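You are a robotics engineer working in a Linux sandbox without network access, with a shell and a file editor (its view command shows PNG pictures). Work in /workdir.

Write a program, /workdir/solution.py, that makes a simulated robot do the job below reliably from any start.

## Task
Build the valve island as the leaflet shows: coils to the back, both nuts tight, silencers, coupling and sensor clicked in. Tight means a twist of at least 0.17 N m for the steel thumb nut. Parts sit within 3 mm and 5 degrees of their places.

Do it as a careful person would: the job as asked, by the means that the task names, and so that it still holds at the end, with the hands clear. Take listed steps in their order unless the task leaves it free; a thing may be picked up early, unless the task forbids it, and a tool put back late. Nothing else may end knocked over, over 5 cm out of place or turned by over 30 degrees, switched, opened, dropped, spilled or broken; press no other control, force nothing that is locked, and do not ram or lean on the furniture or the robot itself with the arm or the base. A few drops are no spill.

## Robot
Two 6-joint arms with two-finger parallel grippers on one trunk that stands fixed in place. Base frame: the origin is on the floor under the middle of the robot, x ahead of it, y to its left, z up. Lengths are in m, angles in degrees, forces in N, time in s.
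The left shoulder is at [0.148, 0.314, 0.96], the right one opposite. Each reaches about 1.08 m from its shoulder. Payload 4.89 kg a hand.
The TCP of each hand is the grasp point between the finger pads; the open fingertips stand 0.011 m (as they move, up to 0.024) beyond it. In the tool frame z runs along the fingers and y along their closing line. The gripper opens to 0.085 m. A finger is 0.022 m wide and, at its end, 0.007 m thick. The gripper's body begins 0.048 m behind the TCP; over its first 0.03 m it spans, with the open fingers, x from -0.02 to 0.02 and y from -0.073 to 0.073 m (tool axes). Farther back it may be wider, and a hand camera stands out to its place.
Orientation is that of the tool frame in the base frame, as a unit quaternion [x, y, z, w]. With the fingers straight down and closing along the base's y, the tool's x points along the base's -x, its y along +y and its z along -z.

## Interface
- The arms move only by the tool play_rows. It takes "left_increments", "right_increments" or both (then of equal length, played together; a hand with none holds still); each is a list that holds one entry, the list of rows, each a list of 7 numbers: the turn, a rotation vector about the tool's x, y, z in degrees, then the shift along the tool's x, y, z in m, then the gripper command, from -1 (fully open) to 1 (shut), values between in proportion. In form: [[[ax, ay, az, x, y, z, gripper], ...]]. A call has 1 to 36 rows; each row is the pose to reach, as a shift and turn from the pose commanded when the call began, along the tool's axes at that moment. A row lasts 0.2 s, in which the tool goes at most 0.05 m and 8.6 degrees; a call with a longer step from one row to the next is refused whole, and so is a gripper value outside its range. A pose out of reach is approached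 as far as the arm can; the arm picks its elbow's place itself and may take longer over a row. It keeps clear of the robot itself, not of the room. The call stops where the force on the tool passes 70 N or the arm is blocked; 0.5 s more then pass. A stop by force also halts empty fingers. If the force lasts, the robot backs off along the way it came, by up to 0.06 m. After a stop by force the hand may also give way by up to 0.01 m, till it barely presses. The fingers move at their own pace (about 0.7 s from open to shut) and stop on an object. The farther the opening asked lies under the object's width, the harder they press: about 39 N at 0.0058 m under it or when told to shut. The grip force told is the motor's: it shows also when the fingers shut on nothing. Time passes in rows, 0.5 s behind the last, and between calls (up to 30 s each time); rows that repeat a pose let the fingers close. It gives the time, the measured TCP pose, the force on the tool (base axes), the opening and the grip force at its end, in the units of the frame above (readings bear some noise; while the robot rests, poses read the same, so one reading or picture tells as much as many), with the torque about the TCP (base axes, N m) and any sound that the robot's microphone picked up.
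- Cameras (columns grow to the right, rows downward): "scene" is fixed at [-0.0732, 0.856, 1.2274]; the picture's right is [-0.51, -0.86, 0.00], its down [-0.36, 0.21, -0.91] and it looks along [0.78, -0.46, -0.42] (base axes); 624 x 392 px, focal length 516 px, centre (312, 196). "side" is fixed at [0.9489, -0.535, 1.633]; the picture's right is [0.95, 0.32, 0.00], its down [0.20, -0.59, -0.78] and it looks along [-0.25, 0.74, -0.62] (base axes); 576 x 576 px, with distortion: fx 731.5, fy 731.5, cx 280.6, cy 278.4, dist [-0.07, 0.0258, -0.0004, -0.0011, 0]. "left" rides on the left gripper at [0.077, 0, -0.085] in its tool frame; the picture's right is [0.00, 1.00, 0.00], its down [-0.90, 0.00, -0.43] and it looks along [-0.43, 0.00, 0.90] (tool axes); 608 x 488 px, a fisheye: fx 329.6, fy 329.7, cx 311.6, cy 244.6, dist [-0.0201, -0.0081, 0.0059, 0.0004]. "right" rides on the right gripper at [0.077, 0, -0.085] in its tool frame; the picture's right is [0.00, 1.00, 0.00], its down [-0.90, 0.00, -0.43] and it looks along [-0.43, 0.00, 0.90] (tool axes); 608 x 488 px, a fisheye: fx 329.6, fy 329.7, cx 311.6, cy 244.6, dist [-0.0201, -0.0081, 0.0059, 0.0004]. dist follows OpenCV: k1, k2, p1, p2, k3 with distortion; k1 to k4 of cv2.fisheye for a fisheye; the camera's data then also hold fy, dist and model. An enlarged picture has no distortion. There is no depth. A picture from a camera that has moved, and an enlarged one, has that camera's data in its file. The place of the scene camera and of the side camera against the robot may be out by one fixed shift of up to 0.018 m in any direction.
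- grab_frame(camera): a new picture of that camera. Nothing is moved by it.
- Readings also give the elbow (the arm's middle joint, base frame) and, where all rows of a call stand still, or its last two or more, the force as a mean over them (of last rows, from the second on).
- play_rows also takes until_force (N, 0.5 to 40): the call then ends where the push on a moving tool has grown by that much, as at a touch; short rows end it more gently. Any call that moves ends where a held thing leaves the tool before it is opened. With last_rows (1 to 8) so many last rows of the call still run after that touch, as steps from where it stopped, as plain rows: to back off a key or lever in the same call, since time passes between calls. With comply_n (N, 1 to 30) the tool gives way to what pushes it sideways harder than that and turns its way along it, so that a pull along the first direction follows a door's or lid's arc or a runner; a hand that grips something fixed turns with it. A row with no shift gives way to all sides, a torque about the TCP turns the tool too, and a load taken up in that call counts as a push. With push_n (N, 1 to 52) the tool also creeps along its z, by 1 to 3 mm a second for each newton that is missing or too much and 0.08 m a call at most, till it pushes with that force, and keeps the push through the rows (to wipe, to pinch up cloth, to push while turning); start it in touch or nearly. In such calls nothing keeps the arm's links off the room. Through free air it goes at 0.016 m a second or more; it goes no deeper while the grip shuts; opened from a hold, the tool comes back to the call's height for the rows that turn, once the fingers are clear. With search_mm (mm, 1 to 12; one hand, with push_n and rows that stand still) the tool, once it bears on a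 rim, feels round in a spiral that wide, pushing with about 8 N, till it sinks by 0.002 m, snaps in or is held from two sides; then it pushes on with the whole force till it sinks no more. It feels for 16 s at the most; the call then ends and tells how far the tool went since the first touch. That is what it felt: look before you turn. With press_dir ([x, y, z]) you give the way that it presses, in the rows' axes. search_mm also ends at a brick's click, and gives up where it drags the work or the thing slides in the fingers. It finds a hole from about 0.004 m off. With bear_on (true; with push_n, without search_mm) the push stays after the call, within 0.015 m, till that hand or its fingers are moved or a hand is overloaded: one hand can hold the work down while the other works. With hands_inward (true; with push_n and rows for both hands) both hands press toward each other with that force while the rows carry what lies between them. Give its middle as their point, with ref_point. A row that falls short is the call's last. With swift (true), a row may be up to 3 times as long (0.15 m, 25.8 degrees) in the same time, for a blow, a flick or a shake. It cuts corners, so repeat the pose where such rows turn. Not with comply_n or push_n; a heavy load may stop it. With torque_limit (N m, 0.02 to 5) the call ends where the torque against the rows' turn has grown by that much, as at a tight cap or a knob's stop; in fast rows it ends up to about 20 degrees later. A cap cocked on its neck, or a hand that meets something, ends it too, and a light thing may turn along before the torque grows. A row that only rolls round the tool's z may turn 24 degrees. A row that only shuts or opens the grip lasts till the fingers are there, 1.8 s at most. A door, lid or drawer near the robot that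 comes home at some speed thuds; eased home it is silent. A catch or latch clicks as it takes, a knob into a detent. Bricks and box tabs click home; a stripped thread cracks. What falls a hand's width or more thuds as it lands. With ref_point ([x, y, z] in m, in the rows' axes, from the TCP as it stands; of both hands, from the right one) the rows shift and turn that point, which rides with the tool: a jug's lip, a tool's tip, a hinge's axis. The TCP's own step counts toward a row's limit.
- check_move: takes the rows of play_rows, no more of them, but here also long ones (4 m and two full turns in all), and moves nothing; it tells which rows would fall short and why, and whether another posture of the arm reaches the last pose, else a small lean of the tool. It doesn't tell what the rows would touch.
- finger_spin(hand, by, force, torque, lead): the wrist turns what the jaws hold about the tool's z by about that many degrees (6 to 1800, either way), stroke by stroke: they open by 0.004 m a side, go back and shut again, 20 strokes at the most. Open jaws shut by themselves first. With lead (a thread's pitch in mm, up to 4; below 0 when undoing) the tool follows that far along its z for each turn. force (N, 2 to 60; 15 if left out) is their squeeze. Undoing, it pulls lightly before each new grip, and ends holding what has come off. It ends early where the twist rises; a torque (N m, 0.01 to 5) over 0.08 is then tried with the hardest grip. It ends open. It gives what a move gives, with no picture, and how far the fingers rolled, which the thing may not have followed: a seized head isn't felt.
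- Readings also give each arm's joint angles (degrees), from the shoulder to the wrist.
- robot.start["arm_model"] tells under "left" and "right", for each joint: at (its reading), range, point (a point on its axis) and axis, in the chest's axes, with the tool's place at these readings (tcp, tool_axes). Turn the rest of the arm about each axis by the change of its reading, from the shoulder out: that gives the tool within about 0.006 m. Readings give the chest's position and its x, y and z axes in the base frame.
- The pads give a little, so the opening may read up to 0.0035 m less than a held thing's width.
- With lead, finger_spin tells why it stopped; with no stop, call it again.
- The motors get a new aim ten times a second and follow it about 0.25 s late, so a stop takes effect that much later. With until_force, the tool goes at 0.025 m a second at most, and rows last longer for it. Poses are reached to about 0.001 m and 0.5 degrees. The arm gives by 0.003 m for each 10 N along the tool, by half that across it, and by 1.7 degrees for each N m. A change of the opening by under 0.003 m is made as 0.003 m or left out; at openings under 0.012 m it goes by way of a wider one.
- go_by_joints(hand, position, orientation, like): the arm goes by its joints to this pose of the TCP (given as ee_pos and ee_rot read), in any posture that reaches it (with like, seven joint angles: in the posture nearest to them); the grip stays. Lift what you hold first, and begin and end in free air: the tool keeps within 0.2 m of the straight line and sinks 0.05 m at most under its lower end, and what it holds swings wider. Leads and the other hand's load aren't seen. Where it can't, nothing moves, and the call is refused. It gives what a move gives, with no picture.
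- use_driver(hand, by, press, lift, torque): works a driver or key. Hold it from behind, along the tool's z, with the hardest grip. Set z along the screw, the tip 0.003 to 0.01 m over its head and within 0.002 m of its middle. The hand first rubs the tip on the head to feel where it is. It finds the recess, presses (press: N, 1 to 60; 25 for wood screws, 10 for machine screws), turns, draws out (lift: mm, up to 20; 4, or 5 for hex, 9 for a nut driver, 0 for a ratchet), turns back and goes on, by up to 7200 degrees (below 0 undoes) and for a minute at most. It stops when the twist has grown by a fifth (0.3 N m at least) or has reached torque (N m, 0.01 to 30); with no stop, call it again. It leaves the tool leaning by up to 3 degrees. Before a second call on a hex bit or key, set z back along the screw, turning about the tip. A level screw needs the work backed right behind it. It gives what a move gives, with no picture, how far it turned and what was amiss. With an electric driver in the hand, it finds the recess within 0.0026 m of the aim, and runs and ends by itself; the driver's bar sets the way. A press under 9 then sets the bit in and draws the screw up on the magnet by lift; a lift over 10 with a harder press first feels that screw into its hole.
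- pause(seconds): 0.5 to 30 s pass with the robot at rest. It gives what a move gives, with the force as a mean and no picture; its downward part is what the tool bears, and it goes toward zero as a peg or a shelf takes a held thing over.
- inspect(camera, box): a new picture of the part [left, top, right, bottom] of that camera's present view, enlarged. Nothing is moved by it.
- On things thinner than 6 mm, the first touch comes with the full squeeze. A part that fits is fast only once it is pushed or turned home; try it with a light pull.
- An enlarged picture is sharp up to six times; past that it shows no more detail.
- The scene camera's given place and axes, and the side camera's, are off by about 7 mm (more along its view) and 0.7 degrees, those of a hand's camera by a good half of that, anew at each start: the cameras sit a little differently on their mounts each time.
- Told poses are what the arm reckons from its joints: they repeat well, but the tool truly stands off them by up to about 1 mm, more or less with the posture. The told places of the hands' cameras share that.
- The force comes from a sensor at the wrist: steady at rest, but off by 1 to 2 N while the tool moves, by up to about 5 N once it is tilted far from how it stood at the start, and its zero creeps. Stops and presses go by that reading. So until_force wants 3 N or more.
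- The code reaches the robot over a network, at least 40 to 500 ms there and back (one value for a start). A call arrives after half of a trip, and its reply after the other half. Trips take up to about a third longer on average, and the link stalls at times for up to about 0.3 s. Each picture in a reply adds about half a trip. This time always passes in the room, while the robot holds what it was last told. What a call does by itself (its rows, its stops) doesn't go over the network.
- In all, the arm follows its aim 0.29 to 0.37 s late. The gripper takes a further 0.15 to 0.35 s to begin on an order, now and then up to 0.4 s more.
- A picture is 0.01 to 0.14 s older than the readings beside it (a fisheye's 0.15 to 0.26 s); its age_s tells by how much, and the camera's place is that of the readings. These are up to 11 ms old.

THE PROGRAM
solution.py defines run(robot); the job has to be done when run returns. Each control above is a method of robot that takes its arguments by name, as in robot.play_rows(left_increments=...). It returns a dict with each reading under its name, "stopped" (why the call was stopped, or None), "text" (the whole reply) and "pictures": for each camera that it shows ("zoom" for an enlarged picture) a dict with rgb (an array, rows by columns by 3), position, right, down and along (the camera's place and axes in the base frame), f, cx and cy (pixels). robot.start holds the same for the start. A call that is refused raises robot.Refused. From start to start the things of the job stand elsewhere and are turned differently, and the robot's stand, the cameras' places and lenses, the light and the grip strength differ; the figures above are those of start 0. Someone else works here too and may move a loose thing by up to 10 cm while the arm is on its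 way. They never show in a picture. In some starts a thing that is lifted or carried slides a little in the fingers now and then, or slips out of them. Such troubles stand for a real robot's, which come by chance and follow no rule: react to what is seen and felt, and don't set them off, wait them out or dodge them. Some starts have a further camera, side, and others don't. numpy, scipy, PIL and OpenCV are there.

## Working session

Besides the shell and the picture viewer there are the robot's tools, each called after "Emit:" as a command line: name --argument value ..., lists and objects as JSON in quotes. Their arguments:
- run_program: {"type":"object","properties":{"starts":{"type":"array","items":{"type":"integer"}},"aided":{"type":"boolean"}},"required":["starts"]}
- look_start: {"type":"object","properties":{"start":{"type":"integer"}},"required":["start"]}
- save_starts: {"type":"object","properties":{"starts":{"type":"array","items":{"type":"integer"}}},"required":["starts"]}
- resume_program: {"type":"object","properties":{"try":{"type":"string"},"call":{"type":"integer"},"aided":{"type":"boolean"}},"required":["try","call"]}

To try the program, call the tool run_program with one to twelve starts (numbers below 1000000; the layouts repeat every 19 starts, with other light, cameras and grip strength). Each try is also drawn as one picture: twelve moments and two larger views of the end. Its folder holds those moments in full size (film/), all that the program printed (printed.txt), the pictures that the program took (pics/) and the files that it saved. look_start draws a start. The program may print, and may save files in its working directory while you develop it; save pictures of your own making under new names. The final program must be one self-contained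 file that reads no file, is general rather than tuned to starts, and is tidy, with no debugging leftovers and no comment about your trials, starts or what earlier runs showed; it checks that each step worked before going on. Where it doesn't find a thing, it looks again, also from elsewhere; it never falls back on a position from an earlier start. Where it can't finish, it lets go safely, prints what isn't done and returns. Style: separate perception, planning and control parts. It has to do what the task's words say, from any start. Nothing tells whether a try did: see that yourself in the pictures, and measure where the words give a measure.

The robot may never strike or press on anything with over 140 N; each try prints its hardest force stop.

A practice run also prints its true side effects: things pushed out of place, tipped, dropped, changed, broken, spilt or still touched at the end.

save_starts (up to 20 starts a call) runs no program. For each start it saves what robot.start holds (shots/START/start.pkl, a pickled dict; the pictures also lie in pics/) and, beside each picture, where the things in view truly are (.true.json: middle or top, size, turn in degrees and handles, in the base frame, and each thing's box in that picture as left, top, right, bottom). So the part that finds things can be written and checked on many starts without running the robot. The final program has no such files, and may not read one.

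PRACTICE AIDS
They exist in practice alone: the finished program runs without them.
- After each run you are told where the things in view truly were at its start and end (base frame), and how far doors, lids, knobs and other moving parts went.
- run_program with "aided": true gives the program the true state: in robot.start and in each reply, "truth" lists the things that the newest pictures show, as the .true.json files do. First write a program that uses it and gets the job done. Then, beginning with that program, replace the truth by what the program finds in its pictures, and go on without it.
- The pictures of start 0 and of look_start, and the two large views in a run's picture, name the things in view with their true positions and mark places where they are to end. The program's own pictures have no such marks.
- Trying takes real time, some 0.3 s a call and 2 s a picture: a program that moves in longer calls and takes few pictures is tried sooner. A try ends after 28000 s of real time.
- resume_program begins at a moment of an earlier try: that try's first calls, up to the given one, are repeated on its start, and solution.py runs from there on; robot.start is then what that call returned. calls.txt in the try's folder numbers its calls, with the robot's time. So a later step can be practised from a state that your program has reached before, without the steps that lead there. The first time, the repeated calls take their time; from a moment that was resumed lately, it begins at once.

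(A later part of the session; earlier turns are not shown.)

```bash
cd /workdir && cat src/g_plan.py
```

```text
HOVER = 70 * MM
CARRY_HEIGHT = 50 * MM      # a carried part passes over any part that stands on the bench


class Obstacles:
    """Everything on the bench but one part, for clearance checks."""

    def __init__(self, scene, reach, without=None, filled=()):
        """filled are places to be taken as if their parts were already there."""
        self.reach, self.manifold, self.misses = reach, scene.manifold, scene.misses
        self.to_bench = inverse(scene.manifold)
        things = [(shape, self.to_bench @ pose) for shape, pose in scene.things(without)]
        things += [(SURROUNDINGS, np.eye(4)), *((place.kind.shape, place.pose) for place in filled)]
        self.solids = [(solid, inverse(pose)) for shape, pose in things for solid in shape.solids]
        corners = [carry(pose, solid.corners) for shape, pose in things for solid in shape.solids]
        self.low, self.high = np.array([c.min(0) for c in corners]), np.array([c.max(0) for c in corners])

    def distance(self, pose, points, limit):
        """The least distance, up to the limit, between anything and the points carried by the pose."""
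        points = carry(self.to_bench @ pose, points)
        close = ((self.low - limit < points.max(0)) & (self.high + limit > points.min(0))).all(1)
        for i in np.flatnonzero(close):
            near = points[((points > self.low[i] - limit) & (points < self.high[i] + limit)).all(1)]
            if len(near):
                solid, back = self.solids[i]
                limit = min(limit, solid.distance(carry(back, near)).min())
                if limit < 0:
                    break
        return limit

    def height(self, pose, points):
        return carry(self.to_bench @ pose, points)[:, 2].min() - BENCH * MM

    def is_inland(self, pose, points, margin):
        """Whether the points keep that far from the bench's front and right edges."""
        points = carry(self.to_bench @ pose, points)
        return min(points[:, 1].min() - WORKTOP[2] * MM, WORKTOP[1] * MM - points[:, 0].max()) > margin

    def arm_fits(self, tool):
        """Whether the arm reaches the pose with its wrist and forearm clear."""
        if not self.reach.allows(tool):
            return False
        room, links = self.reach.LINK_RADIUS + 10 * MM, self.reach.posture(tool).links
        return min(self.height(np.eye(4), links), self.distance(np.eye(4), links, room)) >= room

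    def room(self, tool, points, limit):
        return min(self.height(tool, points), self.distance(tool, points, limit)) if self.arm_fits(tool) else -1

    def is_roomy(self, tool, points, height=0.0):
        return self.room(tool, points, 15 * MM) >= 15 * MM and self.height(tool, points) > height

    def is_free(self, a, b, points, margin):
        distance, angle = gap(a, b)
        angle = max(angle, abs(self.reach.posture(a).roll - self.reach.posture(b).roll))
        shares = np.linspace(0, 1, 2 + int(distance / 0.012 + angle / 6))
        return all(self.room(self.reach.between(a, b, share), points, margin) >= margin for share in shares)

    def is_open(self, way, points, margin):
        return all(self.is_free(a, b, points, margin) for a, b in zip(way, way[1:]))

    def route(self, start, goal, points, margin=12 * MM):
        """Waypoints for the tool with the points that it carries: straight, or up, across and down."""
        rooms = [self.room(pose, points, margin) for pose in (start, goal)]
        if min(rooms) > 0 and self.is_free(start, goal, points, max(min(rooms) - MM, 0.8 * min(rooms))):
            return [goal]
        for rise in np.arange(0, 0.32, 0.02):
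            level = max(start[2, 3], goal[2, 3]) + rise
            for backs in ((0, 0), (0, HOVER), (HOVER, 0), (HOVER, HOVER)):
                up, down = ([pose, backed(pose, back), self.raised(backed(pose, back), level)]
                            for pose, back in zip((start, goal), backs))
                tops = [up[-1], down[-1]]
                ways = (tops, [tops[0], *map(self.drawn_forward, tops), tops[1]])
                across = next((way for way in ways if self.is_open(way, points, margin)), None)
                legs = zip((up, down), rooms)
                if across and all(room <= 0 or self.is_open(leg, points, 0.6 * room) for leg, room in legs):
                    way = up + across + down[::-1]
                    return [b for a, b in zip(way, way[1:-1]) if max(gap(a, b)[0] / MM, gap(a, b)[1]) > 1] + [goal]
                if not across and rise < 0.1:
                    break
        raise Trouble("there is no free way for the hand")

    def low_way(self, start, via, goal, points, load, margin=12 * MM):
        """Closely spaced poses by way of a point, each as low as the things below allow; none if that way is shut."""
        corners = np.array([start[:2, 3], via[:2], goal[:2, 3]])
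        lengths = np.cumsum([0, *np.linalg.norm(np.diff(corners, axis=0), axis=1) + 1e-6])
        angle = np.hypot(gap(start, goal)[1], self.reach.posture(start).roll - self.reach.posture(goal).roll)
        poses = []
        for share in np.linspace(0, 1, 2 + int(max(lengths[-1] / (16 * MM), angle / 7.5))):
            pose = self.reach.between(start, goal, share)
            pose[:2, 3] = [np.interp(share * lengths[-1], lengths, column) for column in corners.T]
            lowest = CARRY_HEIGHT - self.height(pose, load)
            lifted = (shifted(pose, UP * (lowest + rise * MM)) for rise in range(0, 100, 7))
            poses.append(next((pose for pose in lifted if self.room(pose, points, margin) >= margin), None))
            if poses[-1] is None:
                return []
        levels, index = ndimage.maximum_filter1d([pose[2, 3] for pose in poses], 3), np.arange(len(poses))
        levels[[0, -1]] = np.maximum(levels[[0, -1]], (start[2, 3], goal[2, 3]))
        for i, pose in enumerate(poses):
            pose[2, 3] = np.max(levels - 20 * MM * np.abs(index - i))
        return poses if all(map(self.arm_fits, poses)) else []

    def carrying_way(self, start, goal, points, load):
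        """Of the straight way and some that bend near the goal, the one on which the load has least to fall."""
        def risk(way):
            length = sum(np.linalg.norm((a - b)[:2, 3]) for a, b in zip(way, way[1:]))
            return np.mean([(self.height(pose, load) / CARRY_HEIGHT) ** 2 for pose in way]) * (length + 0.1)

        bends = [turn("z", heading(self.manifold) + angle)[:3, 0] * 0.09 for angle in range(0, 360, 45)]
        vias = [goal[:3, 3] + bend for bend in bends if bend @ unit((start - goal)[:3, 3]) > -0.03]
        vias = [via for via in vias if gap(start, goal)[0] > 0.06 and self.is_inland(np.eye(4), [via], 0.06)]
        ways = (self.low_way(start, via, goal, points, load) for via in (goal[:3, 3], *vias))
        return min(filter(None, ways), key=risk, default=[])

    def raised(self, pose, level):
        """The pose at that height at least, drawn towards the shoulder as far as the arm's reach demands."""
        pose = shifted(pose, UP * max(level - pose[2, 3], 0))
        inward = unit((self.reach.points[0] - pose[:3, 3]) * [1, 1, 0])
        nearer = (shifted(pose, inward * step) for step in np.arange(0, 0.1, 0.01))
        return next(filter(self.reach.allows, nearer), pose)

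    def drawn_forward(self, pose):
        behind = max(0.0, (self.to_bench @ pose)[1, 3] - 0.02)
        return shifted(pose, -behind * self.manifold[:3, 1])

    def way_out(self, tool, points, distance=HOVER):
        """Where to take the hand from close quarters: straight up, or back along its fingers."""
        if abs(tool[2, 1]) > 0.5:
            return backed(tool, distance)

        def least_room(goal):
            return min(self.room(blend(tool, goal, share), points, 3 * MM) for share in (0.15, 0.3, 0.6, 1))

        return max((self.raised(tool, tool[2, 3] + distance), backed(tool, distance)), key=least_room)

    def viewpoints(self, point, distance, count, mount, points):
        """Tool poses with room for the hand, from which the camera sees the point from very different sides."""
        poses = [looking_at(point, distance + more, heading(self.manifold, 1) + facing, lean, mount)
                 for more in (0, 0.06) for lean in (-20, 0, 15, 35) for facing in range(-180, 180, 45)]
        poses = [pose for pose in poses if self.is_roomy(pose, points, HOVER)]
        sights = np.array([unit((pose @ mount)[:3, 3] - point) for pose in poses]).reshape(-1, 3)
        chosen = []
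        for _ in range(min(count, len(poses))):
            apart = np.min([np.linalg.norm(sights - sights[i], axis=1) for i in chosen], 0) if chosen else 0
            chosen.append(np.argmax(apart + 2 * sights[:, 2]))
        return sorted((poses[i] for i in chosen), key=lambda pose: self.reach.posture(pose).roll)

    def side_view(self, hover, points, sideways=False):
        """A pose beside the hover, from which the camera sees the same spot from another direction."""
        steps = ((-95, 0, -15), (0, 70, -15), (0, -70, -15), (-70, 50, -40), (-70, -50, -40), (60, 0, -30), (0, 0, -60))
        poses = (hover @ at_mm(*step) for step in sorted(steps, key=lambda step: sideways and not step[1]))
        return next((pose for pose in poses if self.is_roomy(pose, points, 0.06)), hover)

    def resting_places(self, kind, rest, near):
        """Poses to set a part down in: roomy, well within reach, and away from the island and the bench's edge."""
        spots = [(x, y, BENCH) for x in range(-380, 361, 20) for y in range(-200, 100, 20)]
        spots += [np.add(RACK, (x, y, 0)) for x in range(-40, 41, 20) for y in (-8, 0, 8) if kind is BARS]
        probes, rated = kind.shape.skin[::len(kind.shape.skin) // 60], []
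        for spot in spots:
            base = at_mm(*spot)
            if self.reach.posture(shifted(tool_axes(0), (self.manifold @ base)[:3, 3])).bend < 50:
                continue
            for yaw in (0,) if spot[2] > BENCH or kind.shape.is_round else (0, 45, 90, 135):
                local = base @ turn("z", yaw) @ rest
                points = carry(local, probes)
                room = self.distance(self.manifold @ at_mm(z=10) @ local, probes, 45 * MM)
                is_safe = self.is_inland(self.manifold, points, 30 * MM + 0.6 * np.ptp(points[:, 2]))
                if room > 9.5 * MM and is_safe and ISLAND.distance(points).min() > 70 * MM:
                    way = np.linalg.norm(carry(self.manifold, base[:3, 3]) - near)
                    rated.append((room - 0.05 * way, self.manifold @ local))
        found = []
        for _, pose in sorted(rated, key=lambda entry: -entry[0]):
            if len(found) < 4 and all(gap(pose, other)[0] > 0.04 for other in found):
                found.append(pose)
        spins = range(0, 360, 180 if kind is BARS or rest[2, 2] > 0.9 and not kind.shape.is_round else 45)
        return [frame(middle) @ turn("z", spin) @ frame(-middle) @ pose
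                for pose in found for middle in [carry(pose, kind.shape.centre)] for spin in spins]


# ======================================================================================
# Planning: grasps
# ======================================================================================

PAD_WIDTH, PAD_THICKNESS = 22 * MM, 7 * MM
FLOOR_GAP = 0.7 * MM
RELEASE_GAP = 3.5 * MM
LEAN_LIMIT = 56
ASIDE_COST = 6
CROWDED_COST = 3.5
LEAFLET_GAP = 18 * MM
LEAFLET_PUSH = 24 * MM


@dataclass
class Grasp:
    tool: np.ndarray    # the tool's pose in the part's frame
    width: float
    cost: float


@dataclass
class Plan:
    tool: np.ndarray    # where the hand takes hold
    grasp: Grasp
    opening: float      # of the fingers on the way in
    goal: np.ndarray    # where the part is taken
    cost: float
    final: bool = True  # False if it is only set down there, to be taken anew


def grasps(kind, pose, goal, lean_limit):
    """The ways to hold a part that suit both the way it lies and the way it is to lie."""
    downs = [-pose[2, :3], -goal[2, :3]]
    floors = [(kind.shape.corners @ down).max() for down in downs]
    ways = list(kind.pinches)
    if kind.detailed and abs(pose[2, 2]) < 0.8:
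        ways.append(replace(ways[0], across=unit(np.cross(UP, downs[0]))))
    for way in ways:
        level = [down - (down @ way.across) * way.across for down in downs]
        if min(np.linalg.norm(down) for down in level) < 0.6:
            continue
        to_pick = swing(way.across, level[1], level[0])
        for angle in {*range(-50, 51, 10), -45, 45, round(to_pick), round(to_pick / 2)}:
            along = cv2.Rodrigues(way.across * angle * DEG)[0] @ unit(level[1])
            pick_lean, put_lean = (angle_between(along, down) for down in downs)
            if pick_lean <= LEAN_LIMIT and put_lean <= lean_limit:
                cost = way.cost + (pick_lean / 30) ** 2 + (put_lean / max(20, 0.6 * lean_limit)) ** 2
                for across in (way.across, -way.across):
                    axes = np.column_stack([np.cross(across, along), across, along])
                    yield from pad_places(kind, way, axes, zip(downs, floors), cost)


def pad_places(kind, way, axes, floors, cost):
    """Grasps with the given tool axes, with the pads at various places on the part's faces."""
    face, floors = way.face @ axes, [(down @ axes, floor) for down, floor in floors]
    middle, reach = face.mean(0), np.abs(face[:, 0] - face[:, 0].mean()).max()
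    covered = (np.abs(face[:, 0] - middle[0]) < PAD_WIDTH / 2) & (face[:, 2] < face[:, 2].min() + kind.depth * MM)
    whole = min(len(face), covered.sum() + 1)
    by_corner = kind is NUTS and all(down[2] < np.cos(30 * DEG) for down, _ in floors)
    leeway = max(reach - 6 * MM, 8 * MM if by_corner else 4 * MM if kind.shape.is_round else 0)
    for aside in np.arange(-24, 25, 4) * MM:
        if abs(aside) > leeway:
            continue
        x = middle[0] + aside + kind.offset * MM
        within = face[np.abs(face[:, 0] - x) < PAD_WIDTH / 2 - MM]
        if not len(within):
            continue
        corner = np.array([PAD_WIDTH / 2, way.width / 2 + PAD_THICKNESS])
        deepest = min(within[:, 2].min() + kind.depth * MM,
                      *((floor - FLOOR_GAP - down[:2] @ (x, middle[1]) - np.abs(down[:2]) @ corner) / down[2]
                        for down, floor in floors))
        for tip in deepest - np.array([0, 1, 3, 6, 9]) * MM:
            held = within[within[:, 2] < tip]
            if len(held) > 0.3 * whole and tip - held[:, 2].min() > 2.5 * MM:
                lever = np.linalg.norm(held.mean(0)[0] - middle[0] - kind.offset * MM)
                price = cost + 6 * max(0.0, 1 - len(held) / whole) + (lever / 0.016) ** 2 + abs(aside) / 0.016
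                yield Grasp(frame(axes @ [x, middle[1], tip - fingertip(way.width)], axes), way.width, price)


def cheapest(choices, count=None):
    return sorted(choices, key=lambda choice: choice.cost)[:count]


def backed(tool, distance):
    return tool @ frame([0, 0, -distance])


def loosened(width):
    return min(FULL_OPENING, width + 2 * RELEASE_GAP)


def hand_cost(obstacles, tool, opening, lenient=False):
    """How awkward it is to bring the hand to that pose along its fingers; infinite if it cannot get there."""
    tool = shifted(tool, UP * 2 * MM * lenient)
    hand, ample = hand_shape(round(opening / MM)), 6 * MM
    if (obstacles.height(tool, hand.corners) < 0 or obstacles.height(tool, HAND_CAMERA.corners) < 15 * MM
            or not obstacles.arm_fits(tool) or not obstacles.arm_fits(backed(tool, HOVER))
            or obstacles.distance(tool, hand.skin, MM) < 0.2 * MM):
        return np.inf
    room = obstacles.distance(shifted(tool, UP * (ample - FLOOR_GAP)), hand.skin, ample)
    for distance in (15 * MM, 35 * MM, HOVER):
        room = room if room < MM else min(room, obstacles.distance(backed(tool, distance), hand.skin[::3], ample))
    if room < MM:
        return np.inf
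    posture = obstacles.reach.posture(tool)
    return 0.2 * ((ample - room) / MM) ** 2 + 0.4 * (posture.roll / 150) ** 2 + max(0.0, 30 - posture.bend) / 15


def pick_cost(obstacles, tool, opening, width):
    """As hand_cost, and more if the fingers come close to something, shut on it, or have failed just there before."""
    cost = hand_cost(obstacles, tool, opening)
    if cost < np.inf:
        room, left = (obstacles.distance(tool, hand_shape(round(span / MM)).skin, 3 * MM) for span in (opening, width))
        cost += 0.15 * (3 - room / MM) ** 2 + 3 * ramp(left, 0.3 * MM, -0.7 * MM)
        for miss in obstacles.misses:
            cost += 2 * (gap(tool, miss)[0] < 6 * MM and abs(tool[:3, 1] @ miss[:3, 1]) > 0.95)
    return cost


def plan_move(kind, pose, goals, lean_limit, obstacles, tool_now):
    """The best way to take a part from where it lies to any of the goals, which all lie the same way up."""
    best = None
    for grasp in cheapest(grasps(kind, pose, goals[0], lean_limit)):
        bound = best.cost if best else np.inf
        if grasp.cost >= bound:
            break
        tool = pose @ grasp.tool
        cost = grasp.cost + 0.5 * gap(tool_now, tool)[1] / 180
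        wide, tight = (min(FULL_OPENING, grasp.width + spare * MM) for spare in (12, 7))
        cost, opening = min((cost + pick_cost(obstacles, tool, wide, grasp.width), wide),
                            (cost + pick_cost(obstacles, tool, tight, grasp.width) + 0.7, tight))
        for goal in goals if cost < bound else ():
            total = cost + hand_cost(obstacles, goal @ grasp.tool, loosened(grasp.width))
            if total < bound:
                best, bound = Plan(tool, grasp, opening, goal, total), total
    return best


def plan_direct(part, place, obstacles, tool_now):
    return plan_move(part.kind, part.pose, place.seats(obstacles.manifold), part.kind.lean, obstacles, tool_now)


def canted(kind, pose, axis, angle):
    """The part rolled up on its lower edge, as pads that come down askew will hold it."""
    centre = carry(pose, kind.shape.centre)
    rolled = frame(centre) @ twist(np.r_[0, 0, 0, unit(axis) * angle * DEG]) @ frame(-centre) @ pose
    lowest = [carry(p, kind.shape.corners)[:, 2].min() for p in (pose, rolled)]
    return shifted(rolled, UP * (lowest[0] - lowest[1]))


def variants(kind, pose):
    """Pairs of price and pose: the ways to regard the part, some of which may give the hand more room."""
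    if kind.shape.is_round and abs(pose[2, 2]) < 0.8:
        pose = pose @ turn("z", swing(UP, kind.resting(kind.falls[0])[2, :3], pose[2, :3]))
    yield 0, pose
    if kind is BARS and pose[2, 2] > 0.9:
        yield from ((abs(angle) / 6, canted(kind, pose, pose[:3, 0], angle)) for angle in (7, -7, 12, -12))
    elif kind.shape.is_round and pose[2, 2] > 0.9:
        yield from ((0, pose @ turn("z", angle)) for angle in (7.5, 3.75, 11.25))


def can_take(kind, pose, obstacles, righting=True):
    """Whether a part that lay so could be taken up with ease: in a way that rights it, or else just as it lies."""
    rests = [rest for rest in kind.releases if rest[2, 2] > pose[2, 2] + 0.3] or kind.rests[:1]
    rests += [] if righting else [kind.resting(frame(rotation=pose[:3, :3]))]
    return any(hand_cost(obstacles, pose @ grasp.tool, min(FULL_OPENING, grasp.width + 12 * MM)) < 2.5
               for rest in rests for grasp in cheapest(grasps(kind, pose, rest, LEAN_LIMIT), 24))


def plan_aside(part, obstacles, tool_now):
    """Plans to set the part down in an open spot, as nearly upright as one grasp can turn it."""
    kind = part.kind
    for rest in kind.releases:
        falls_flat = 0.5 < rest[2, 2] < 0.9
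        if rest[2, 2] < part.pose[2, 2] - 0.75 or falls_flat and part.pose[2, 2] > 0.5:
            continue
        goals = obstacles.resting_places(kind, rest, part.pose[:3, 3])
        goals, plans = [goal for goal in goals if falls_flat or can_take(kind, goal, obstacles)], []
        for price, pose in variants(kind, part.pose) if goals else ():
            plan = plan_move(kind, pose, goals, LEAN_LIMIT, obstacles, tool_now)
            if plan:
                plan.final, plan.cost = False, plan.cost + ASIDE_COST + price
                plans.append(plan)
                if plan.cost < ASIDE_COST + 2:
                    break
        if plans:
            return min(plans, key=lambda plan: plan.cost)
    return None


def plan_part(part, place, obstacles, tool_now):
    """Plans to take the part to its place; or aside, if it has no place yet or cannot get there well in one grasp."""
    plan = plan_direct(part, place, obstacles, tool_now) if place else None
    if plan and (plan.cost < ASIDE_COST + 1 or part.set_aside):
        return plan
    return next(iter(cheapest(filter(None, (plan, plan_aside(part, obstacles, tool_now))))), None)


def crowded_parts(scene, reach, steps, tool_now):
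    """The loose parts that would be hard to get at once the steps before theirs are done."""
    for part in (part for part in scene.all_loose() if not part.set_aside):
        if ISLAND.distance(carry(inverse(scene.manifold) @ part.pose, part.kind.shape.skin)).min() < 0.09:
            due = max(i for i, place in enumerate(steps) if place.kind is part.kind)
            plan = plan_direct(part, steps[due], Obstacles(scene, reach, part, steps[:due]), tool_now)
            if not plan or plan.cost > CROWDED_COST:
                yield part


def easiest(parts, place, scene, reach, tool_now):
    """Of several like parts, the one that goes to the place most easily."""
    def cost(part):
        plan = plan_direct(part, place, Obstacles(scene, reach, part), tool_now)
        return plan.cost if plan else np.inf

    return min(parts, key=cost) if len(parts) > 1 else parts[0]


def plan_touch(part, obstacles, tool_now):
    """The tool pose in which the shut fingers stand on top of the part's middle, upright if there is room."""
    shape = part.kind.shape
    points, middle = carry(part.pose, shape.skin), carry(part.pose, shape.centre)
    middle[2] = points[np.linalg.norm((points - middle)[:, :2], axis=1) < PAD_WIDTH / 2, 2].max()
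    for lean in (0, -18, 18, -35):
        to_edge = frame([-np.sign(lean) * PAD_WIDTH / 2, 0, -fingertip(0)])
        tools = [shifted(tool_axes(facing, lean), middle) @ to_edge for facing in range(0, 360, 15)]
        costs = [hand_cost(obstacles, tool, 0) + gap(tool_now, tool)[1] / 180 for tool in tools]
        if min(costs) < np.inf:
            return tools[np.argmin(costs)]
    return None


def slides(part, obstacles, tool_now):
    """The shifts by which fingers on top of the part can slide it over the bench or the manifold, shortest first."""
    yield np.zeros(3)
    shape, lifted = part.kind.shape, shifted(part.pose, UP * 2 * MM)
    height, tool = obstacles.height(part.pose, shape.corners), plan_touch(part, obstacles, tool_now)
    on_manifold = abs(height + BENCH * MM) < 2 * MM
    would_topple = part.kind.detailed and abs(part.pose[2, 2]) > 0.7
    if tool is None or would_topple or height > 4 * MM and not on_manifold:
        return
    room = obstacles.distance(lifted, shape.skin, 1.5 * MM) - 0.5 * MM
    for distance in (12 * MM, 25 * MM, 45 * MM):
        for angle in range(0, 360, 45):
            by = turn("z", heading(obstacles.manifold) + angle)[:3, 0] * distance
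            moved = shifted(part.pose, by)
            falls = on_manifold and ABOVE_MANIFOLD.distance(carry(obstacles.to_bench @ moved, shape.centre)) > -2 * MM
            if not falls and obstacles.is_inland(moved, shape.corners, 15 * MM) and all(
                    obstacles.distance(shifted(lifted, by * share), shape.skin, 2 * MM) > room
                    and hand_cost(obstacles, shifted(tool, by * share), 0) < np.inf for share in (1, 0.7, 0.4, 0.1)):
                yield by


def part_in_the_way(part, scene, reach, tool_now):
    """A loose neighbour that can be set aside, and without which the hand could get at the part."""
    points = carry(part.pose, part.kind.shape.skin)
    for other in scene.all_loose():
        if other is not part and other.kind.shape.distance(carry(inverse(other.pose), points)).min() < 60 * MM:
            changed = copy(scene)
            changed.parts = [rest for rest in scene.parts if rest is not other]
            if (plan_aside(part, Obstacles(changed, reach, part), tool_now)
                    and plan_aside(other, Obstacles(scene, reach, other), tool_now)):
                return other
    return None


def plan_freeing(part, scene, reach, tool_now):
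    """For a part that the hand cannot get at: how far to push the leaflet back, and how to slide the part then.

    If nothing is sure to help, the part is slid to where it has the most room.
    """
    chances = []
    for push in (0,) if scene.leaflet_moved else (0, LEAFLET_PUSH):
        changed = copy(scene)
        changed.leaflet = shifted(scene.leaflet, scene.manifold[:3, 1] * push)
        obstacles = Obstacles(changed, reach, part)
        for by in slides(part, obstacles, tool_now):
            if (push or by.any()) and can_take(part.kind, shifted(part.pose, by), obstacles, righting=False):
                return push, by
            if by.any() and not push:
                chances.append((obstacles.distance(shifted(part.pose, by), part.kind.shape.skin, 50 * MM), by))
    if not chances:
        raise Trouble(f"the hand cannot get at the {part.kind.name}")
    return 0, max(chances, key=lambda chance: chance[0])[1]


def plan_leaflet_touch(leaflet, obstacles):
    """The tool pose in which the shut fingers are just short of the leaflet's middle, low down."""
    axes = tool_axes(heading(leaflet, 1), 15)
    for height in (22, 45, 70):
        tool = shifted(axes, carry(leaflet, np.array([0, -LEAFLET_GAP, height * MM])) - axes[:3, 2] * fingertip(0))
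        if hand_cost(obstacles, tool, 0) < np.inf:
            return tool
    raise Trouble("the hand cannot get at the leaflet")


def plan_rest(kind, in_hand, width, obstacles, tool_now):
    """A pose in an open spot in which the part can be set down just as it lies in the hand, or else nearly down."""
    as_it_hangs = kind.resting(frame(rotation=(tool_now @ in_hand)[:3, :3]))
    rests = [*sorted(kind.rests, key=lambda rest: (rest @ inverse(in_hand))[2, 2]), as_it_hangs]
    goals = [goal for rest in rests for goal in obstacles.resting_places(kind, rest, tool_now[:3, 3])]
    for goal in (shifted(goal, UP * rise * MM) for rise in (0, 5, 12, 25) for goal in goals):
        if hand_cost(obstacles, goal @ inverse(in_hand), loosened(width), lenient=True) < np.inf:
            return goal
    raise Trouble(f"there is no spot to set the {kind.name} down")
```

```bash
cd /workdir && sed -n 1,300p src/i_job.py
```

```text
# ======================================================================================
# The job: getting about and looking
# ======================================================================================

BENCH_HEIGHT = 0.72
PARKING = (0.42, -0.14, 1.14)
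FAR_LOOKS = ((0, 0, 0.31), (-90, -15, 0.3), (0, -25, 0.24), (90, -15, 0.3), (0, 22, 0.29))
NEAR_LOOKS = ((-45, -90), (0, 0), (45, 90))
SURVEY_LOOKS = ((-300, -70, -15), (-290, 170, 0), (-100, 120, 0), (100, 120, 0), (290, 170, 0), (300, -70, -15),
                (100, -90, -20), (-100, -90, -20))
ALL_FLOORS = (BENCH, BENCH + 12, 0, 14, 38)


class Station:
    """The working arm, what it holds and what it knows of the bench."""

    def __init__(self, robot):
        self.robot = robot
        self.arm = Arm(robot, "left")
        self.room_camera = None
        self.scene = None
        self.held = None        # the part in the hand
        self.in_hand = None     # its pose in the tool frame

    def obstacles(self, without=None):
        return Obstacles(self.scene, self.arm.reach, without)

    def body(self):
        """Points of the hand and of what it holds, in the tool frame."""
        hand = hand_shape(round(max(self.arm.opening, self.arm.asked_opening) / MM)).skin[::2]
        return np.vstack([hand, carry(self.in_hand, self.held.kind.shape.skin)]) if self.held else hand

    def travel(self, goal):
        self.arm.move(*self.obstacles().route(self.arm.commanded, goal, self.body()))

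    def back_out(self, without=None):
        self.arm.move(self.obstacles(without).way_out(self.arm.commanded, self.body()), speed=0.1)

    def get_bearings(self):
        """Finds the manifold, the leaflet and the parts, and learns how the cameras sit."""
        manifold = self.measure_manifold()
        survey = self.survey(manifold)
        balance_colours(self.arm.camera, survey, manifold)
        self.scene = Scene(manifold, find_leaflet(survey, manifold).pose)
        self.scene.search(survey)

    def measure_manifold(self):
        """The manifold's pose from far and near views, which also give the cameras' true mounts."""
        arm, room = self.arm, RoomCamera(self.robot, "scene")
        views, poses = self.find_manifold()
        manifold = calibrate(arm.camera, views, poses)
        room_view, poses = room.zoom(carry(manifold, MANIFOLD.corners), np.eye(4), margin=25), [manifold] * len(views)
        for x, facing in NEAR_LOOKS:
            point = carry(manifold, [x * MM, 0, 0])
            arm.move(looking_at(point, 0.18, heading(manifold, 1) + facing, 0, arm.camera.mount))
            views.append(arm.zoom(point + square_grid(0.06, 0.06)))
            poses.append(manifold_nearby(views[-1], manifold).pose)
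        manifold = calibrate(arm.camera, views, poses)
        seen = lock_on_manifold(room_view, manifold, 42 * MM)
        keep("room", [room_view], MANIFOLD, seen.pose)
        dbg("manifold", desc(manifold), (inverse(arm.told_mount) @ arm.camera.mount)[:3, 3] / MM, "room", f"{seen.support:.2f}", desc(inverse(manifold) @ seen.pose))
        if seen.support > 0.85:
            room.camera.mount = manifold @ inverse(seen.pose) @ room.camera.mount
            balance_colours(room.camera, [room.first_view], manifold)
            self.room_camera = room
        arm.move(shifted(arm.commanded, UP * 0.12))
        return manifold

    def find_manifold(self):
        """Views of the manifold from several sides, and its pose in each of them."""
        arm, other = self.arm, Arm(self.robot, "right")
        overview = [{"left": arm, "right": other}[name].view_of(picture) if name in ("left", "right")
                    else View(picture, Camera(told_camera_pose(picture)), np.eye(4))
                    for name, picture in self.robot.start["pictures"].items()]
        other.move(frame(PARKING, other.pose[:3, :3]))
        for _ in range(3):
            for guess in manifold_guesses(overview, BENCH_HEIGHT):
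                views, poses = [], []
                for facing, lean, distance in FAR_LOOKS:
                    pose = looking_at(guess[:3, 3], distance, heading(guess, 1) + facing, lean, arm.camera.mount)
                    if not arm.reach.allows(pose):
                        break
                    arm.move(pose)
                    views.append(arm.zoom(carry(guess, MANIFOLD.solids[0].corners)))
                    fit = lock_on_manifold(views[-1], guess, 20 * MM if poses else 30 * MM)
                    dbg("lock", f"{fit.support:.2f}")
                    if not poses and fit.support < 0.5:
                        overview.append(arm.look())
                        break
                    poses.append(fit.pose)
                    guess = frame(poses[0][:3, 3]) @ turn("z", heading(poses[0]))
                else:
                    return views, poses
        raise Trouble("the manifold was not found")

    def survey(self, manifold, facing=0):
        """Wide views that cover the whole worktop."""
        arm, views = self.arm, []
        for x, y, lean in SURVEY_LOOKS:
            point = carry(manifold, np.array([x, y, BENCH]) * MM)
            poses = (looking_at(point, 0.31, heading(manifold, 1) + facing, lean + more, arm.camera.mount)
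                     for more in range(0, 40, 5))
            if self.scene:
                poses = (pose for pose in poses if self.obstacles().is_roomy(pose, self.body()))
            pose = next(filter(arm.reach.allows, poses), None)
            if pose is not None:
                (self.travel if self.scene else arm.move)(pose)
                views.append(arm.look())
        return views

    def look_round(self, part):
        """Looks from several sides at where a lost part was last, and finds the lost parts that lie about there."""
        point, views = part.last_seen.copy(), []
        point[2] = min(point[2], self.scene.manifold[2, 3])
        self.arm.asked_opening = FULL_OPENING
        for pose in self.obstacles().viewpoints(point, 0.24, 4, self.arm.camera.mount, self.body()):
            self.travel(pose)
            views.append(self.arm.look())
        part.last_seen = None
        if views:
            self.scene.recheck(views)
            x, y, _ = carry(inverse(self.scene.manifold), point) / MM
            self.scene.search(views, bounds=(x - 160, x + 160, y - 160, y + 160), floors=ALL_FLOORS)
            self.follow_leads()

    def look_for_strays(self):
        """Finds the parts that fell or were moved, so that the hand can keep clear of them."""
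        for part in self.scene.parts:
            if part.pose is None and part.last_seen is not None:
                self.look_round(part)
                for facing in (0, 50):
                    if self.scene.lost(part.kind):
                        self.look_everywhere(facing)

    def look_everywhere(self, facing):
        views = self.survey(self.scene.manifold, facing)
        self.scene.recheck(views)
        self.scene.search(views, floors=ALL_FLOORS)
        self.follow_leads()

    def follow_leads(self):
        """Looks closely at what might be the lost parts."""
        scene = self.scene
        for kind in KINDS:
            for lead in scene.leads.pop(kind, [])[:3]:
                if scene.lost(kind) and not scene.refutations(kind, lead.pose):
                    part = scene.lost(kind)[0]
                    part.pose = lead.pose
                    self.look_closely(part)
                    part.last_seen = None

    def find(self, kind):
        """Makes sure that a loose part of the kind is known: looks where one was last, then everywhere."""
        self.look_for_strays()
        for facing in (0, 50, -50):
            if not self.scene.loose(kind):
                self.look_everywhere(facing)
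        if not self.scene.loose(kind):
            raise Trouble(f"no loose {kind.name} was found")

    def look_closely(self, part, hover=None):
        """Measures a part's pose from the hover and from beside it, or else from wherever there is room.

        Tells whether the part is there.
        """
        arm, kind, views, obstacles = self.arm, part.kind, [], self.obstacles()
        if hover is None:
            poses = obstacles.viewpoints(carry(part.pose, kind.shape.centre), 0.18, 3, arm.camera.mount, self.body())
        else:
            poses = (obstacles.side_view(hover, self.body(), sideways=kind is BARS), hover)
        for pose in poses:
            self.travel(pose)
            views.append(arm.zoom(carry(part.pose, kind.shape.corners)))
        fit = self.scene.measure(part, views)
        dbg("close", kind.name, f"{fit.rating:.2f} s{fit.support:.2f} c{fit.colour:.2f}", desc(fit.pose), "moved", (fit.pose - part.pose)[:3, 3] / MM, true_error(self, kind, fit.pose))
        keep("close", views, kind.shape, fit.pose, self.scene.things(part))
        if fit.rating < 0.55:
            part.lose()
            self.scene.refuted.append((kind, part.last_seen))
            return False
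        part.pose = fit.pose
        return True


# ======================================================================================
# The job: handling the parts
# ======================================================================================

TOUCH_FORCE = 4
SEAT_FORCE = 6
SLIDE_FORCE = 8
CLICK_FORCES = (32, 42)
SEATED = 3 * MM
NUT_TORQUE = 0.25
PITCH = 1 * MM


class Fitter(Station):
    """Takes the parts and builds them in."""

    def __init__(self, robot):
        super().__init__(robot)
        self.width = 0.0        # the opening at which the fingers closed on the held part

    def size_up(self, part, place):
        """Measures a part from where the hand will come at it, and plans to take it to its place or else aside."""
        arm = self.arm
        plan = plan_part(part, place, self.obstacles(part), arm.pose)
        for _ in range(4):
            arm.asked_opening = plan.opening if plan else FULL_OPENING
            if not self.look_closely(part, backed(plan.tool, HOVER) if plan else None):
                raise Trouble(f"the {part.kind.name} is not where it was seen")
            plan = plan_part(part, place, self.obstacles(part), arm.pose)
            if not plan:
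                self.free_up(part)
                plan = plan_part(part, place, self.obstacles(part), arm.pose)
            elif gap(arm.pose, backed(plan.tool, HOVER))[0] < 0.04:
                return plan
        raise Trouble(f"no firm plan was found for the {part.kind.name}")

    def free_up(self, part):
        """Gives the hand room at a part: sets a neighbour aside, or pushes the leaflet back and slides the part."""
        arm, scene = self.arm, self.scene
        neighbour = part_in_the_way(part, scene, arm.reach, arm.pose)
        if neighbour:
            dbg("in the way", neighbour.kind.name)
            self.set_down(self.pick(neighbour, None).goal)
            return
        push, by = plan_freeing(part, scene, arm.reach, arm.pose)
        dbg("freeing", push, by @ scene.manifold[:3, :3] / MM)
        if push:
            tool = plan_leaflet_touch(scene.leaflet, self.obstacles())
            arm.asked_opening, scene.leaflet_moved = 0, True
            self.travel(backed(tool, HOVER))
            if not arm.feel(tool, TOUCH_FORCE):
                stroke = scene.manifold[:3, 1] * (push + LEAFLET_GAP - PAD_WIDTH / 2)
                arm.feel(shifted(tool, stroke), SEAT_FORCE, gently=1)
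            arm.move(tool, backed(tool, HOVER), speed=0.1)
            scene.leaflet = find_leaflet(self.survey(scene.manifold), scene.manifold).pose
            dbg("leaflet", desc(inverse(scene.manifold) @ scene.leaflet))
        if by.any():
            self.touch(part)
            arm.press_down(SLIDE_FORCE, drag=by)
            part.pose = shifted(part.pose, by)
            self.back_out(part)

    def touch(self, part):
        """Sets the shut fingers lightly on top of a part. Returns the tool pose in which they were to meet it."""
        arm = self.arm
        tool = plan_touch(part, self.obstacles(part), arm.pose)
        if tool is None:
            raise Trouble(f"the fingers cannot get on top of the {part.kind.name}")
        arm.asked_opening = 0
        self.travel(backed(tool, 0.03))
        arm.feel(shifted(tool, -UP * 3 * MM), TOUCH_FORCE)
        dbg("top", (arm.pose - tool)[:3, 3] / MM)
        return tool

    def pick(self, part, place):
        """Takes a part up. Returns the plan that it is held for."""
        arm, plan = self.arm, self.size_up(part, place)
        dbg("plan", f"cost {plan.cost:.1f} w{plan.grasp.width / MM:.0f} lean {angle_between(plan.tool[:3, 2], -UP):.0f}", plan.grasp.tool[:3, 3] / MM, plan.final)
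        arm.asked_opening = plan.opening
        self.travel(backed(plan.tool, HOVER))
        if arm.feel(plan.tool, TOUCH_FORCE) and gap(arm.pose, plan.tool)[0] > 3 * MM:
            dbg("blocked", (inverse(plan.tool) @ arm.pose)[:3, 3] / MM)
            self.give_up(part, plan, f"something is in the way of the fingers at the {part.kind.name}")
        arm.set_opening(0)
        dbg("shut", f"{arm.opening / MM:.1f}", arm.read("grip_force"), arm.read("force"), (inverse(plan.tool) @ arm.pose)[:3, 3] / MM)
        if not -3.5 * MM < arm.opening - plan.grasp.width < 2.5 * MM:
            arm.set_opening(plan.opening)
            self.give_up(part, plan, f"the fingers did not close on the {part.kind.name} as planned")
        self.held, self.in_hand, self.width = part, inverse(plan.grasp.tool), arm.opening
        part.lose()
        clear = self.obstacles().way_out(arm.commanded, self.body(), CARRY_HEIGHT)
        if arm.feel(blend(arm.commanded, clear, 0.4), 3 * TOUCH_FORCE, gently=0) and self.grips():
            self.release()
            self.give_up(part, plan, f"the {part.kind.name} is caught on something")
        self.check_grip()
        arm.move(clear, speed=0.1)
        return plan

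    def give_up(self, part, plan, why):
        self.scene.misses.append(plan.tool)
        self.back_out(part)
        part.lose()
        raise Trouble(why)

    def grips(self):
        return self.held is not None and self.arm.opening > self.width - 3.5 * MM

    def check_grip(self):
        if not self.grips():
            raise Trouble(f"the {self.held.kind.name} slipped out of the fingers")

    def release(self):
        """Opens the fingers a little. The part is taken to lie where it was held."""
        part, self.held = self.held, None
        part.pose = self.arm.pose @ self.in_hand
        self.arm.set_opening(loosened(self.width))
```

```bash
cd /workdir && sed -n 300,600p src/i_job.py
```

```text
        self.arm.set_opening(loosened(self.width))
        return part

    def look_at_held(self, region):
        """Measures how the part lies in the hand. Returns the drift: how far the surroundings seem out of place."""
        arm, kind, scene = self.arm, self.held.kind, self.scene
        corners = carry(arm.pose @ self.in_hand, kind.shape.corners)
        views = [arm.zoom(np.vstack([corners, region]), margin=15)]
        tool = views[0].carrier
        covers = [(views[0].hand, tool), (kind.shape, tool @ self.in_hand), *scene.things()[1:]]
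        base = manifold_nearby(views[0], scene.manifold, covers)
        drift = base.pose @ inverse(scene.manifold) if base.seen > 0.05 and base.support > 0.5 else np.eye(4)
        if self.room_camera and self.room_camera.first_view.shows(tool[:3, 3]):
            views.append(self.room_camera.zoom(corners, drift))
        fit = fit_held(kind, tool @ self.in_hand, views, scene.things())
        dbg("in hand", f"{fit.rating:.2f} s{fit.support:.2f} c{fit.colour:.2f}", (inverse(tool) @ fit.pose - self.in_hand)[:3, 3] / MM, rotvec(inverse(tool) @ fit.pose @ inverse(self.in_hand)) / DEG, true_error(self, kind, fit.pose), f"base s{base.support:.2f} seen {base.seen:.2f}")
        keep("hand", views, kind.shape, fit.pose, [(views[0].hand, tool), *scene.things()], True)
        if fit.support > 0.45 and fit.rating > 0.3:
            self.in_hand = inverse(tool) @ fit.pose
        return drift

    def carry_to(self, tool):
        """Takes the held part to above the tool pose, keeping it low so that it has little way to fall."""
        arm, load = self.arm, carry(self.in_hand, self.held.kind.shape.corners)
        way = self.obstacles().carrying_way(arm.commanded, tool, self.body(), load)
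        dbg("carry", [round(self.obstacles().height(pose, load) / MM) for pose in way[::2]])
        if way:
            arm.follow(arm.glide(arm.commanded, way[0], 0.1) + way[1:] + way[-1:])
        else:
            self.travel(shifted(tool, UP * 0.03))

    def bring_over(self, goal, height):
        """Holds the part that high over the goal and looks at it. Returns the tool pose that sets it there."""
        region = carry(goal, self.held.kind.shape.centre) + square_grid(0.04, 0.04) @ self.scene.manifold[:3, :3].T
        tool = goal @ inverse(self.in_hand)
        self.carry_to(shifted(tool, UP * height))
        for _ in range(3):
            self.arm.move(shifted(tool, UP * height), speed=0.1)
            self.check_grip()
            earlier, tool = tool, self.look_at_held(region) @ goal @ inverse(self.in_hand)
            if hand_cost(self.obstacles(), tool, loosened(self.width), lenient=True) == np.inf:
                raise Trouble(f"the {self.held.kind.name} has slid too far in the fingers")
            distance, angle = gap(earlier, tool)
            if distance < 4 * MM and angle < 4:
                break
        return tool

    def set_down(self, goal):
        """Sets the held part down on the bench."""
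        tool = self.bring_over(goal, 0.03)
        self.arm.move(shifted(tool, UP * 0.012), speed=0.1)
        self.arm.feel(shifted(tool, -UP * 2 * MM), TOUCH_FORCE)
        self.check_grip()
        part = self.release()
        part.set_aside = True
        self.back_out(part)

    def insert(self, place, goal):
        """Lowers the held part onto its pins or stud, or into its port, until it bears."""
        arm = self.arm
        for _ in range(3):
            tool = self.bring_over(goal, (place.entry + 12) * MM)
            arm.move(shifted(tool, UP * (place.entry + 5) * MM), speed=0.1)
            arm.feel(shifted(tool, -UP * 2.5 * MM), SEAT_FORCE, gently=0.04)
            self.check_grip()
            dbg("down", (arm.pose - tool)[:3, 3] / MM, arm.read("force"))
            if (arm.pose - tool)[2, 3] > place.slack * MM:
                arm.press_down(10, search_mm=3)
                self.check_grip()
                dbg("searched", (arm.pose - tool)[:3, 3] / MM, arm.read("force"))
            height = (arm.pose - tool)[2, 3]
            slid_on = place.kind is NUTS and height < 2 * MM
            if height < place.slack * MM and not slid_on:
                return
            arm.feel(shifted(arm.commanded, UP * (place.entry + 12) * MM), 3 * TOUCH_FORCE, gently=0)
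            if slid_on:
                raise Trouble(f"the {place.name} does not meet the thread")
        raise Trouble(f"the {place.name} does not go in")

    def click_in(self, part, place):
        """Presses on top of a fitting with the shut fingers until it snaps home."""
        arm = self.arm
        tool = self.touch(part)
        for force in CLICK_FORCES:
            if "snap" not in arm.sounds:
                arm.press_down(force)
                dbg("pressed", (arm.pose - tool)[:3, 3] / MM, arm.read("force"))
        height = (arm.pose - tool)[2, 3]
        arm.move(shifted(arm.commanded, UP * 0.02), speed=0.1)
        arm.asked_opening = loosened(2 * part.kind.shape.radius)
        arm.move(shifted(tool, UP * 0.05), speed=0.1)
        if "snap" not in arm.sounds and abs(height) > SEATED:
            part.lose()
            raise Trouble(f"the {place.name} does not click in")

    def check_placed(self, part, place, allowed):
        """Looks from two sides whether the part sits in its place, at most so far above it."""
        arm, corners = self.arm, carry(part.pose, part.kind.shape.corners)
        views = [arm.zoom(corners)]
        self.travel(self.obstacles().side_view(arm.commanded, self.body()))
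        views.append(arm.zoom(corners))
        fit = self.scene.measure_placed(part, views)
        off = inverse(part.pose) @ fit.pose
        dbg("placed", f"{fit.rating:.2f}", off[:3, 3] / MM, rotvec(off) / DEG, true_error(self, part.kind, part.pose))
        keep("placed", views, part.kind.shape, fit.pose, self.scene.things(part))
        if fit.rating < 0.4 or off[2, 3] > allowed or angle_between(off[:3, 2], UP) > 5:
            part.lose()
            raise Trouble(f"the {place.name} does not sit in its place")
        part.place, part.gap = place, off[2, 3]

    def put_in(self, place, goal):
        arm, part = self.arm, self.held
        self.insert(place, goal)
        if part.kind is NUTS:
            self.held = None
            arm.spin(3, NUT_TORQUE, PITCH)
        else:
            self.release()
        part.pose = goal
        self.back_out(part)
        self.make_fast(part, place)

    def make_fast(self, part, place):
        if part.kind.detailed:
            self.click_in(part, place)
        self.check_placed(part, place, place.slack * MM if part.kind is NUTS else SEATED)

    def screw_down(self, nut, distance):
        """Screws a nut that far down its stud. Returns the turns made and whether it is tight."""
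        arm, pose = self.arm, shifted(nut.pose, UP * max(nut.gap, 0))
        plan = plan_move(NUTS, pose, [pose], NUTS.lean, self.obstacles(nut), arm.pose)
        if not plan:
            raise Trouble(f"the hand cannot get at the {nut.place.name}")
        arm.asked_opening = plan.opening
        self.travel(backed(plan.tool, 0.03))
        if arm.feel(plan.tool, TOUCH_FORCE) and gap(arm.pose, plan.tool)[0] > 3 * MM:
            raise Trouble(f"the fingers cannot get round the {nut.place.name}")
        turns, tight = arm.spin(distance / PITCH, NUT_TORQUE, PITCH)
        nut.gap -= turns * PITCH
        dbg("spun", nut.place.name, turns, tight, f"gap {nut.gap / MM:.2f}", (arm.pose - plan.tool)[:3, 3] / MM, arm.read("ft_torque"))
        self.back_out(nut)
        return turns, tight

    def tighten(self):
        """Runs the nuts down by turns, since one alone would lever the bar up at its other end."""
        nuts, history = sorted((part for part in self.scene.parts if part.kind is NUTS), key=lambda nut: nut.gap), []

        def step():
            nuts.reverse()
            nut, other = nuts
            turns, tight = self.screw_down(nut, max(nut.gap - min(other.gap - PITCH / 2, 1.5 * PITCH), PITCH))
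            history.append((nut, tight))
            return turns < 0.15 and history[-3:] == [(nut, True), (other, True), (nut, True)]

        if not self.persist("tightening", step, 22):
            raise Trouble("the nuts do not come tight")

    def let_go(self):
        """Sets down what is still held, and takes the hand out of close quarters."""
        arm, part = self.arm, self.held
        if part and not self.grips():
            self.held, part.last_seen = None, carry(arm.pose @ self.in_hand, part.kind.shape.centre)
        if self.obstacles().room(arm.commanded, self.body(), 8 * MM) < 8 * MM:
            arm.feel(self.obstacles().way_out(arm.commanded, self.body()), 3 * TOUCH_FORCE, gently=0)
        if self.held:
            self.set_down(plan_rest(part.kind, self.in_hand, self.width, self.obstacles(), arm.pose))

    def persist(self, task, step, tries):
        """Calls the step until it is done or keeps failing alike. After trouble the hand is freed first."""
        troubles = [None]
        for _ in range(tries):
            try:
                if troubles[-1]:
                    self.let_go()
                if step():
                    return True
                troubles.append(None)
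            except FAILURES as trouble:
                print(f"{task}: {trouble}")
                dbg("TROUBLE", trouble, "" if isinstance(trouble, Trouble) else _tb.format_exc())
                troubles.append(str(trouble))
                if troubles[-5:] == troubles[-1:] * 5:
                    break
        self.let_go()
        return False

    def build_in(self, place):
        """Does one step of the leaflet. What has fallen on the manifold is seen to first."""
        arm, scene = self.arm, self.scene

        def step():
            arm.sounds.clear()
            self.find(place.kind)
            fallen = scene.fallen_on_manifold()
            part = fallen[0] if fallen else easiest(scene.loose(place.kind), place, scene, arm.reach, arm.pose)
            if fallen and not self.look_closely(part):
                return False
            seat = scene.seat_below(part, place)
            dbg("fallen", part.kind.name, desc(inverse(scene.manifold) @ part.pose), seat is not None) if fallen else None
            if seat is not None:
                part.pose = seat
                self.make_fast(part, place)
                return True
            plan = self.pick(part, place if part.kind is place.kind else None)
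            if plan.final:
                self.put_in(place, plan.goal)
            else:
                self.set_down(plan.goal)
            return plan.final

        if not self.persist(place.name, step, 14):
            raise Trouble(f"the {place.name} could not be built in")

    def make_room(self, steps):
        """Sets aside the parts that lie where the valves would keep the hand from them."""
        def step():
            self.look_for_strays()
            part = next(crowded_parts(self.scene, self.arm.reach, steps, self.arm.pose), None)
            if part:
                self.set_down(self.pick(part, None).goal)
            return not part

        self.persist("making room", step, 8)

    def find_the_rest(self):
        """Looks again for the parts that the first survey did not show plainly."""
        def step():
            self.follow_leads()
            if any(self.scene.lost(kind) for kind in KINDS):
                self.look_everywhere(-50)
            return True

        self.persist("finding the parts", step, 2)

    def misplaced(self):
        """Looks over the finished island. Returns the places whose parts are plainly not seated."""
        scene, views = self.scene, []
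        for x in (-110, 0, 110):
            point = carry(scene.manifold, np.array([x, 0, 30]) * MM)
            for pose in self.obstacles().viewpoints(point, 0.2, 2, self.arm.camera.mount, self.body()):
                self.travel(pose)
                views.append(self.arm.zoom(point + square_grid(0.06, 0.06)))
        wrong = []
        for part in (part for part in scene.parts if part.kind is not GASKETS):
            fit = scene.measure_placed(part, [view for view in views if view.shows(part.pose[:3, 3])] or views)
            dbg("final", part.place.name, f"{fit.rating:.2f} s{fit.support:.2f} seen {fit.seen:.2f}", (inverse(part.pose) @ fit.pose)[:3, 3] / MM)
            if fit.seen > 0.5 and (fit.rating < 0.3 or gap(part.pose, fit.pose)[0] > SEATED):
                wrong.append(part.place)
        return wrong

    def build(self, steps):
        self.get_bearings()
        self.find_the_rest()
        for place in steps:
            if place.kind is VALVES[0]:
                self.make_room(steps)
            self.build_in(place)
        self.tighten()
        for place in self.misplaced():
            print(f"Not done: the {place.name} does not seem to sit in its place.")

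    def withdraw(self):
        """Takes the hand up and away from the work."""
        if self.scene:
            self.let_go()
            self.arm.asked_opening = FULL_OPENING
            self.travel(self.obstacles().raised(self.arm.commanded, self.scene.manifold[2, 3] + 0.25))


def run(robot):
    fitter, steps = Fitter(robot), leaflet_steps()
    try:
        fitter.build(steps)
    except FAILURES as trouble:
        filled = [part.place for part in fitter.scene.parts] if fitter.scene else []
        print(f"Stopped: {trouble}.")
        print("Not done:", ", ".join([*(place.name for place in steps if place not in filled), "tightening the nuts"]))
    try:
        fitter.withdraw()
    except FAILURES as trouble:
        print(f"The hand could not be taken clear: {trouble}.")
```

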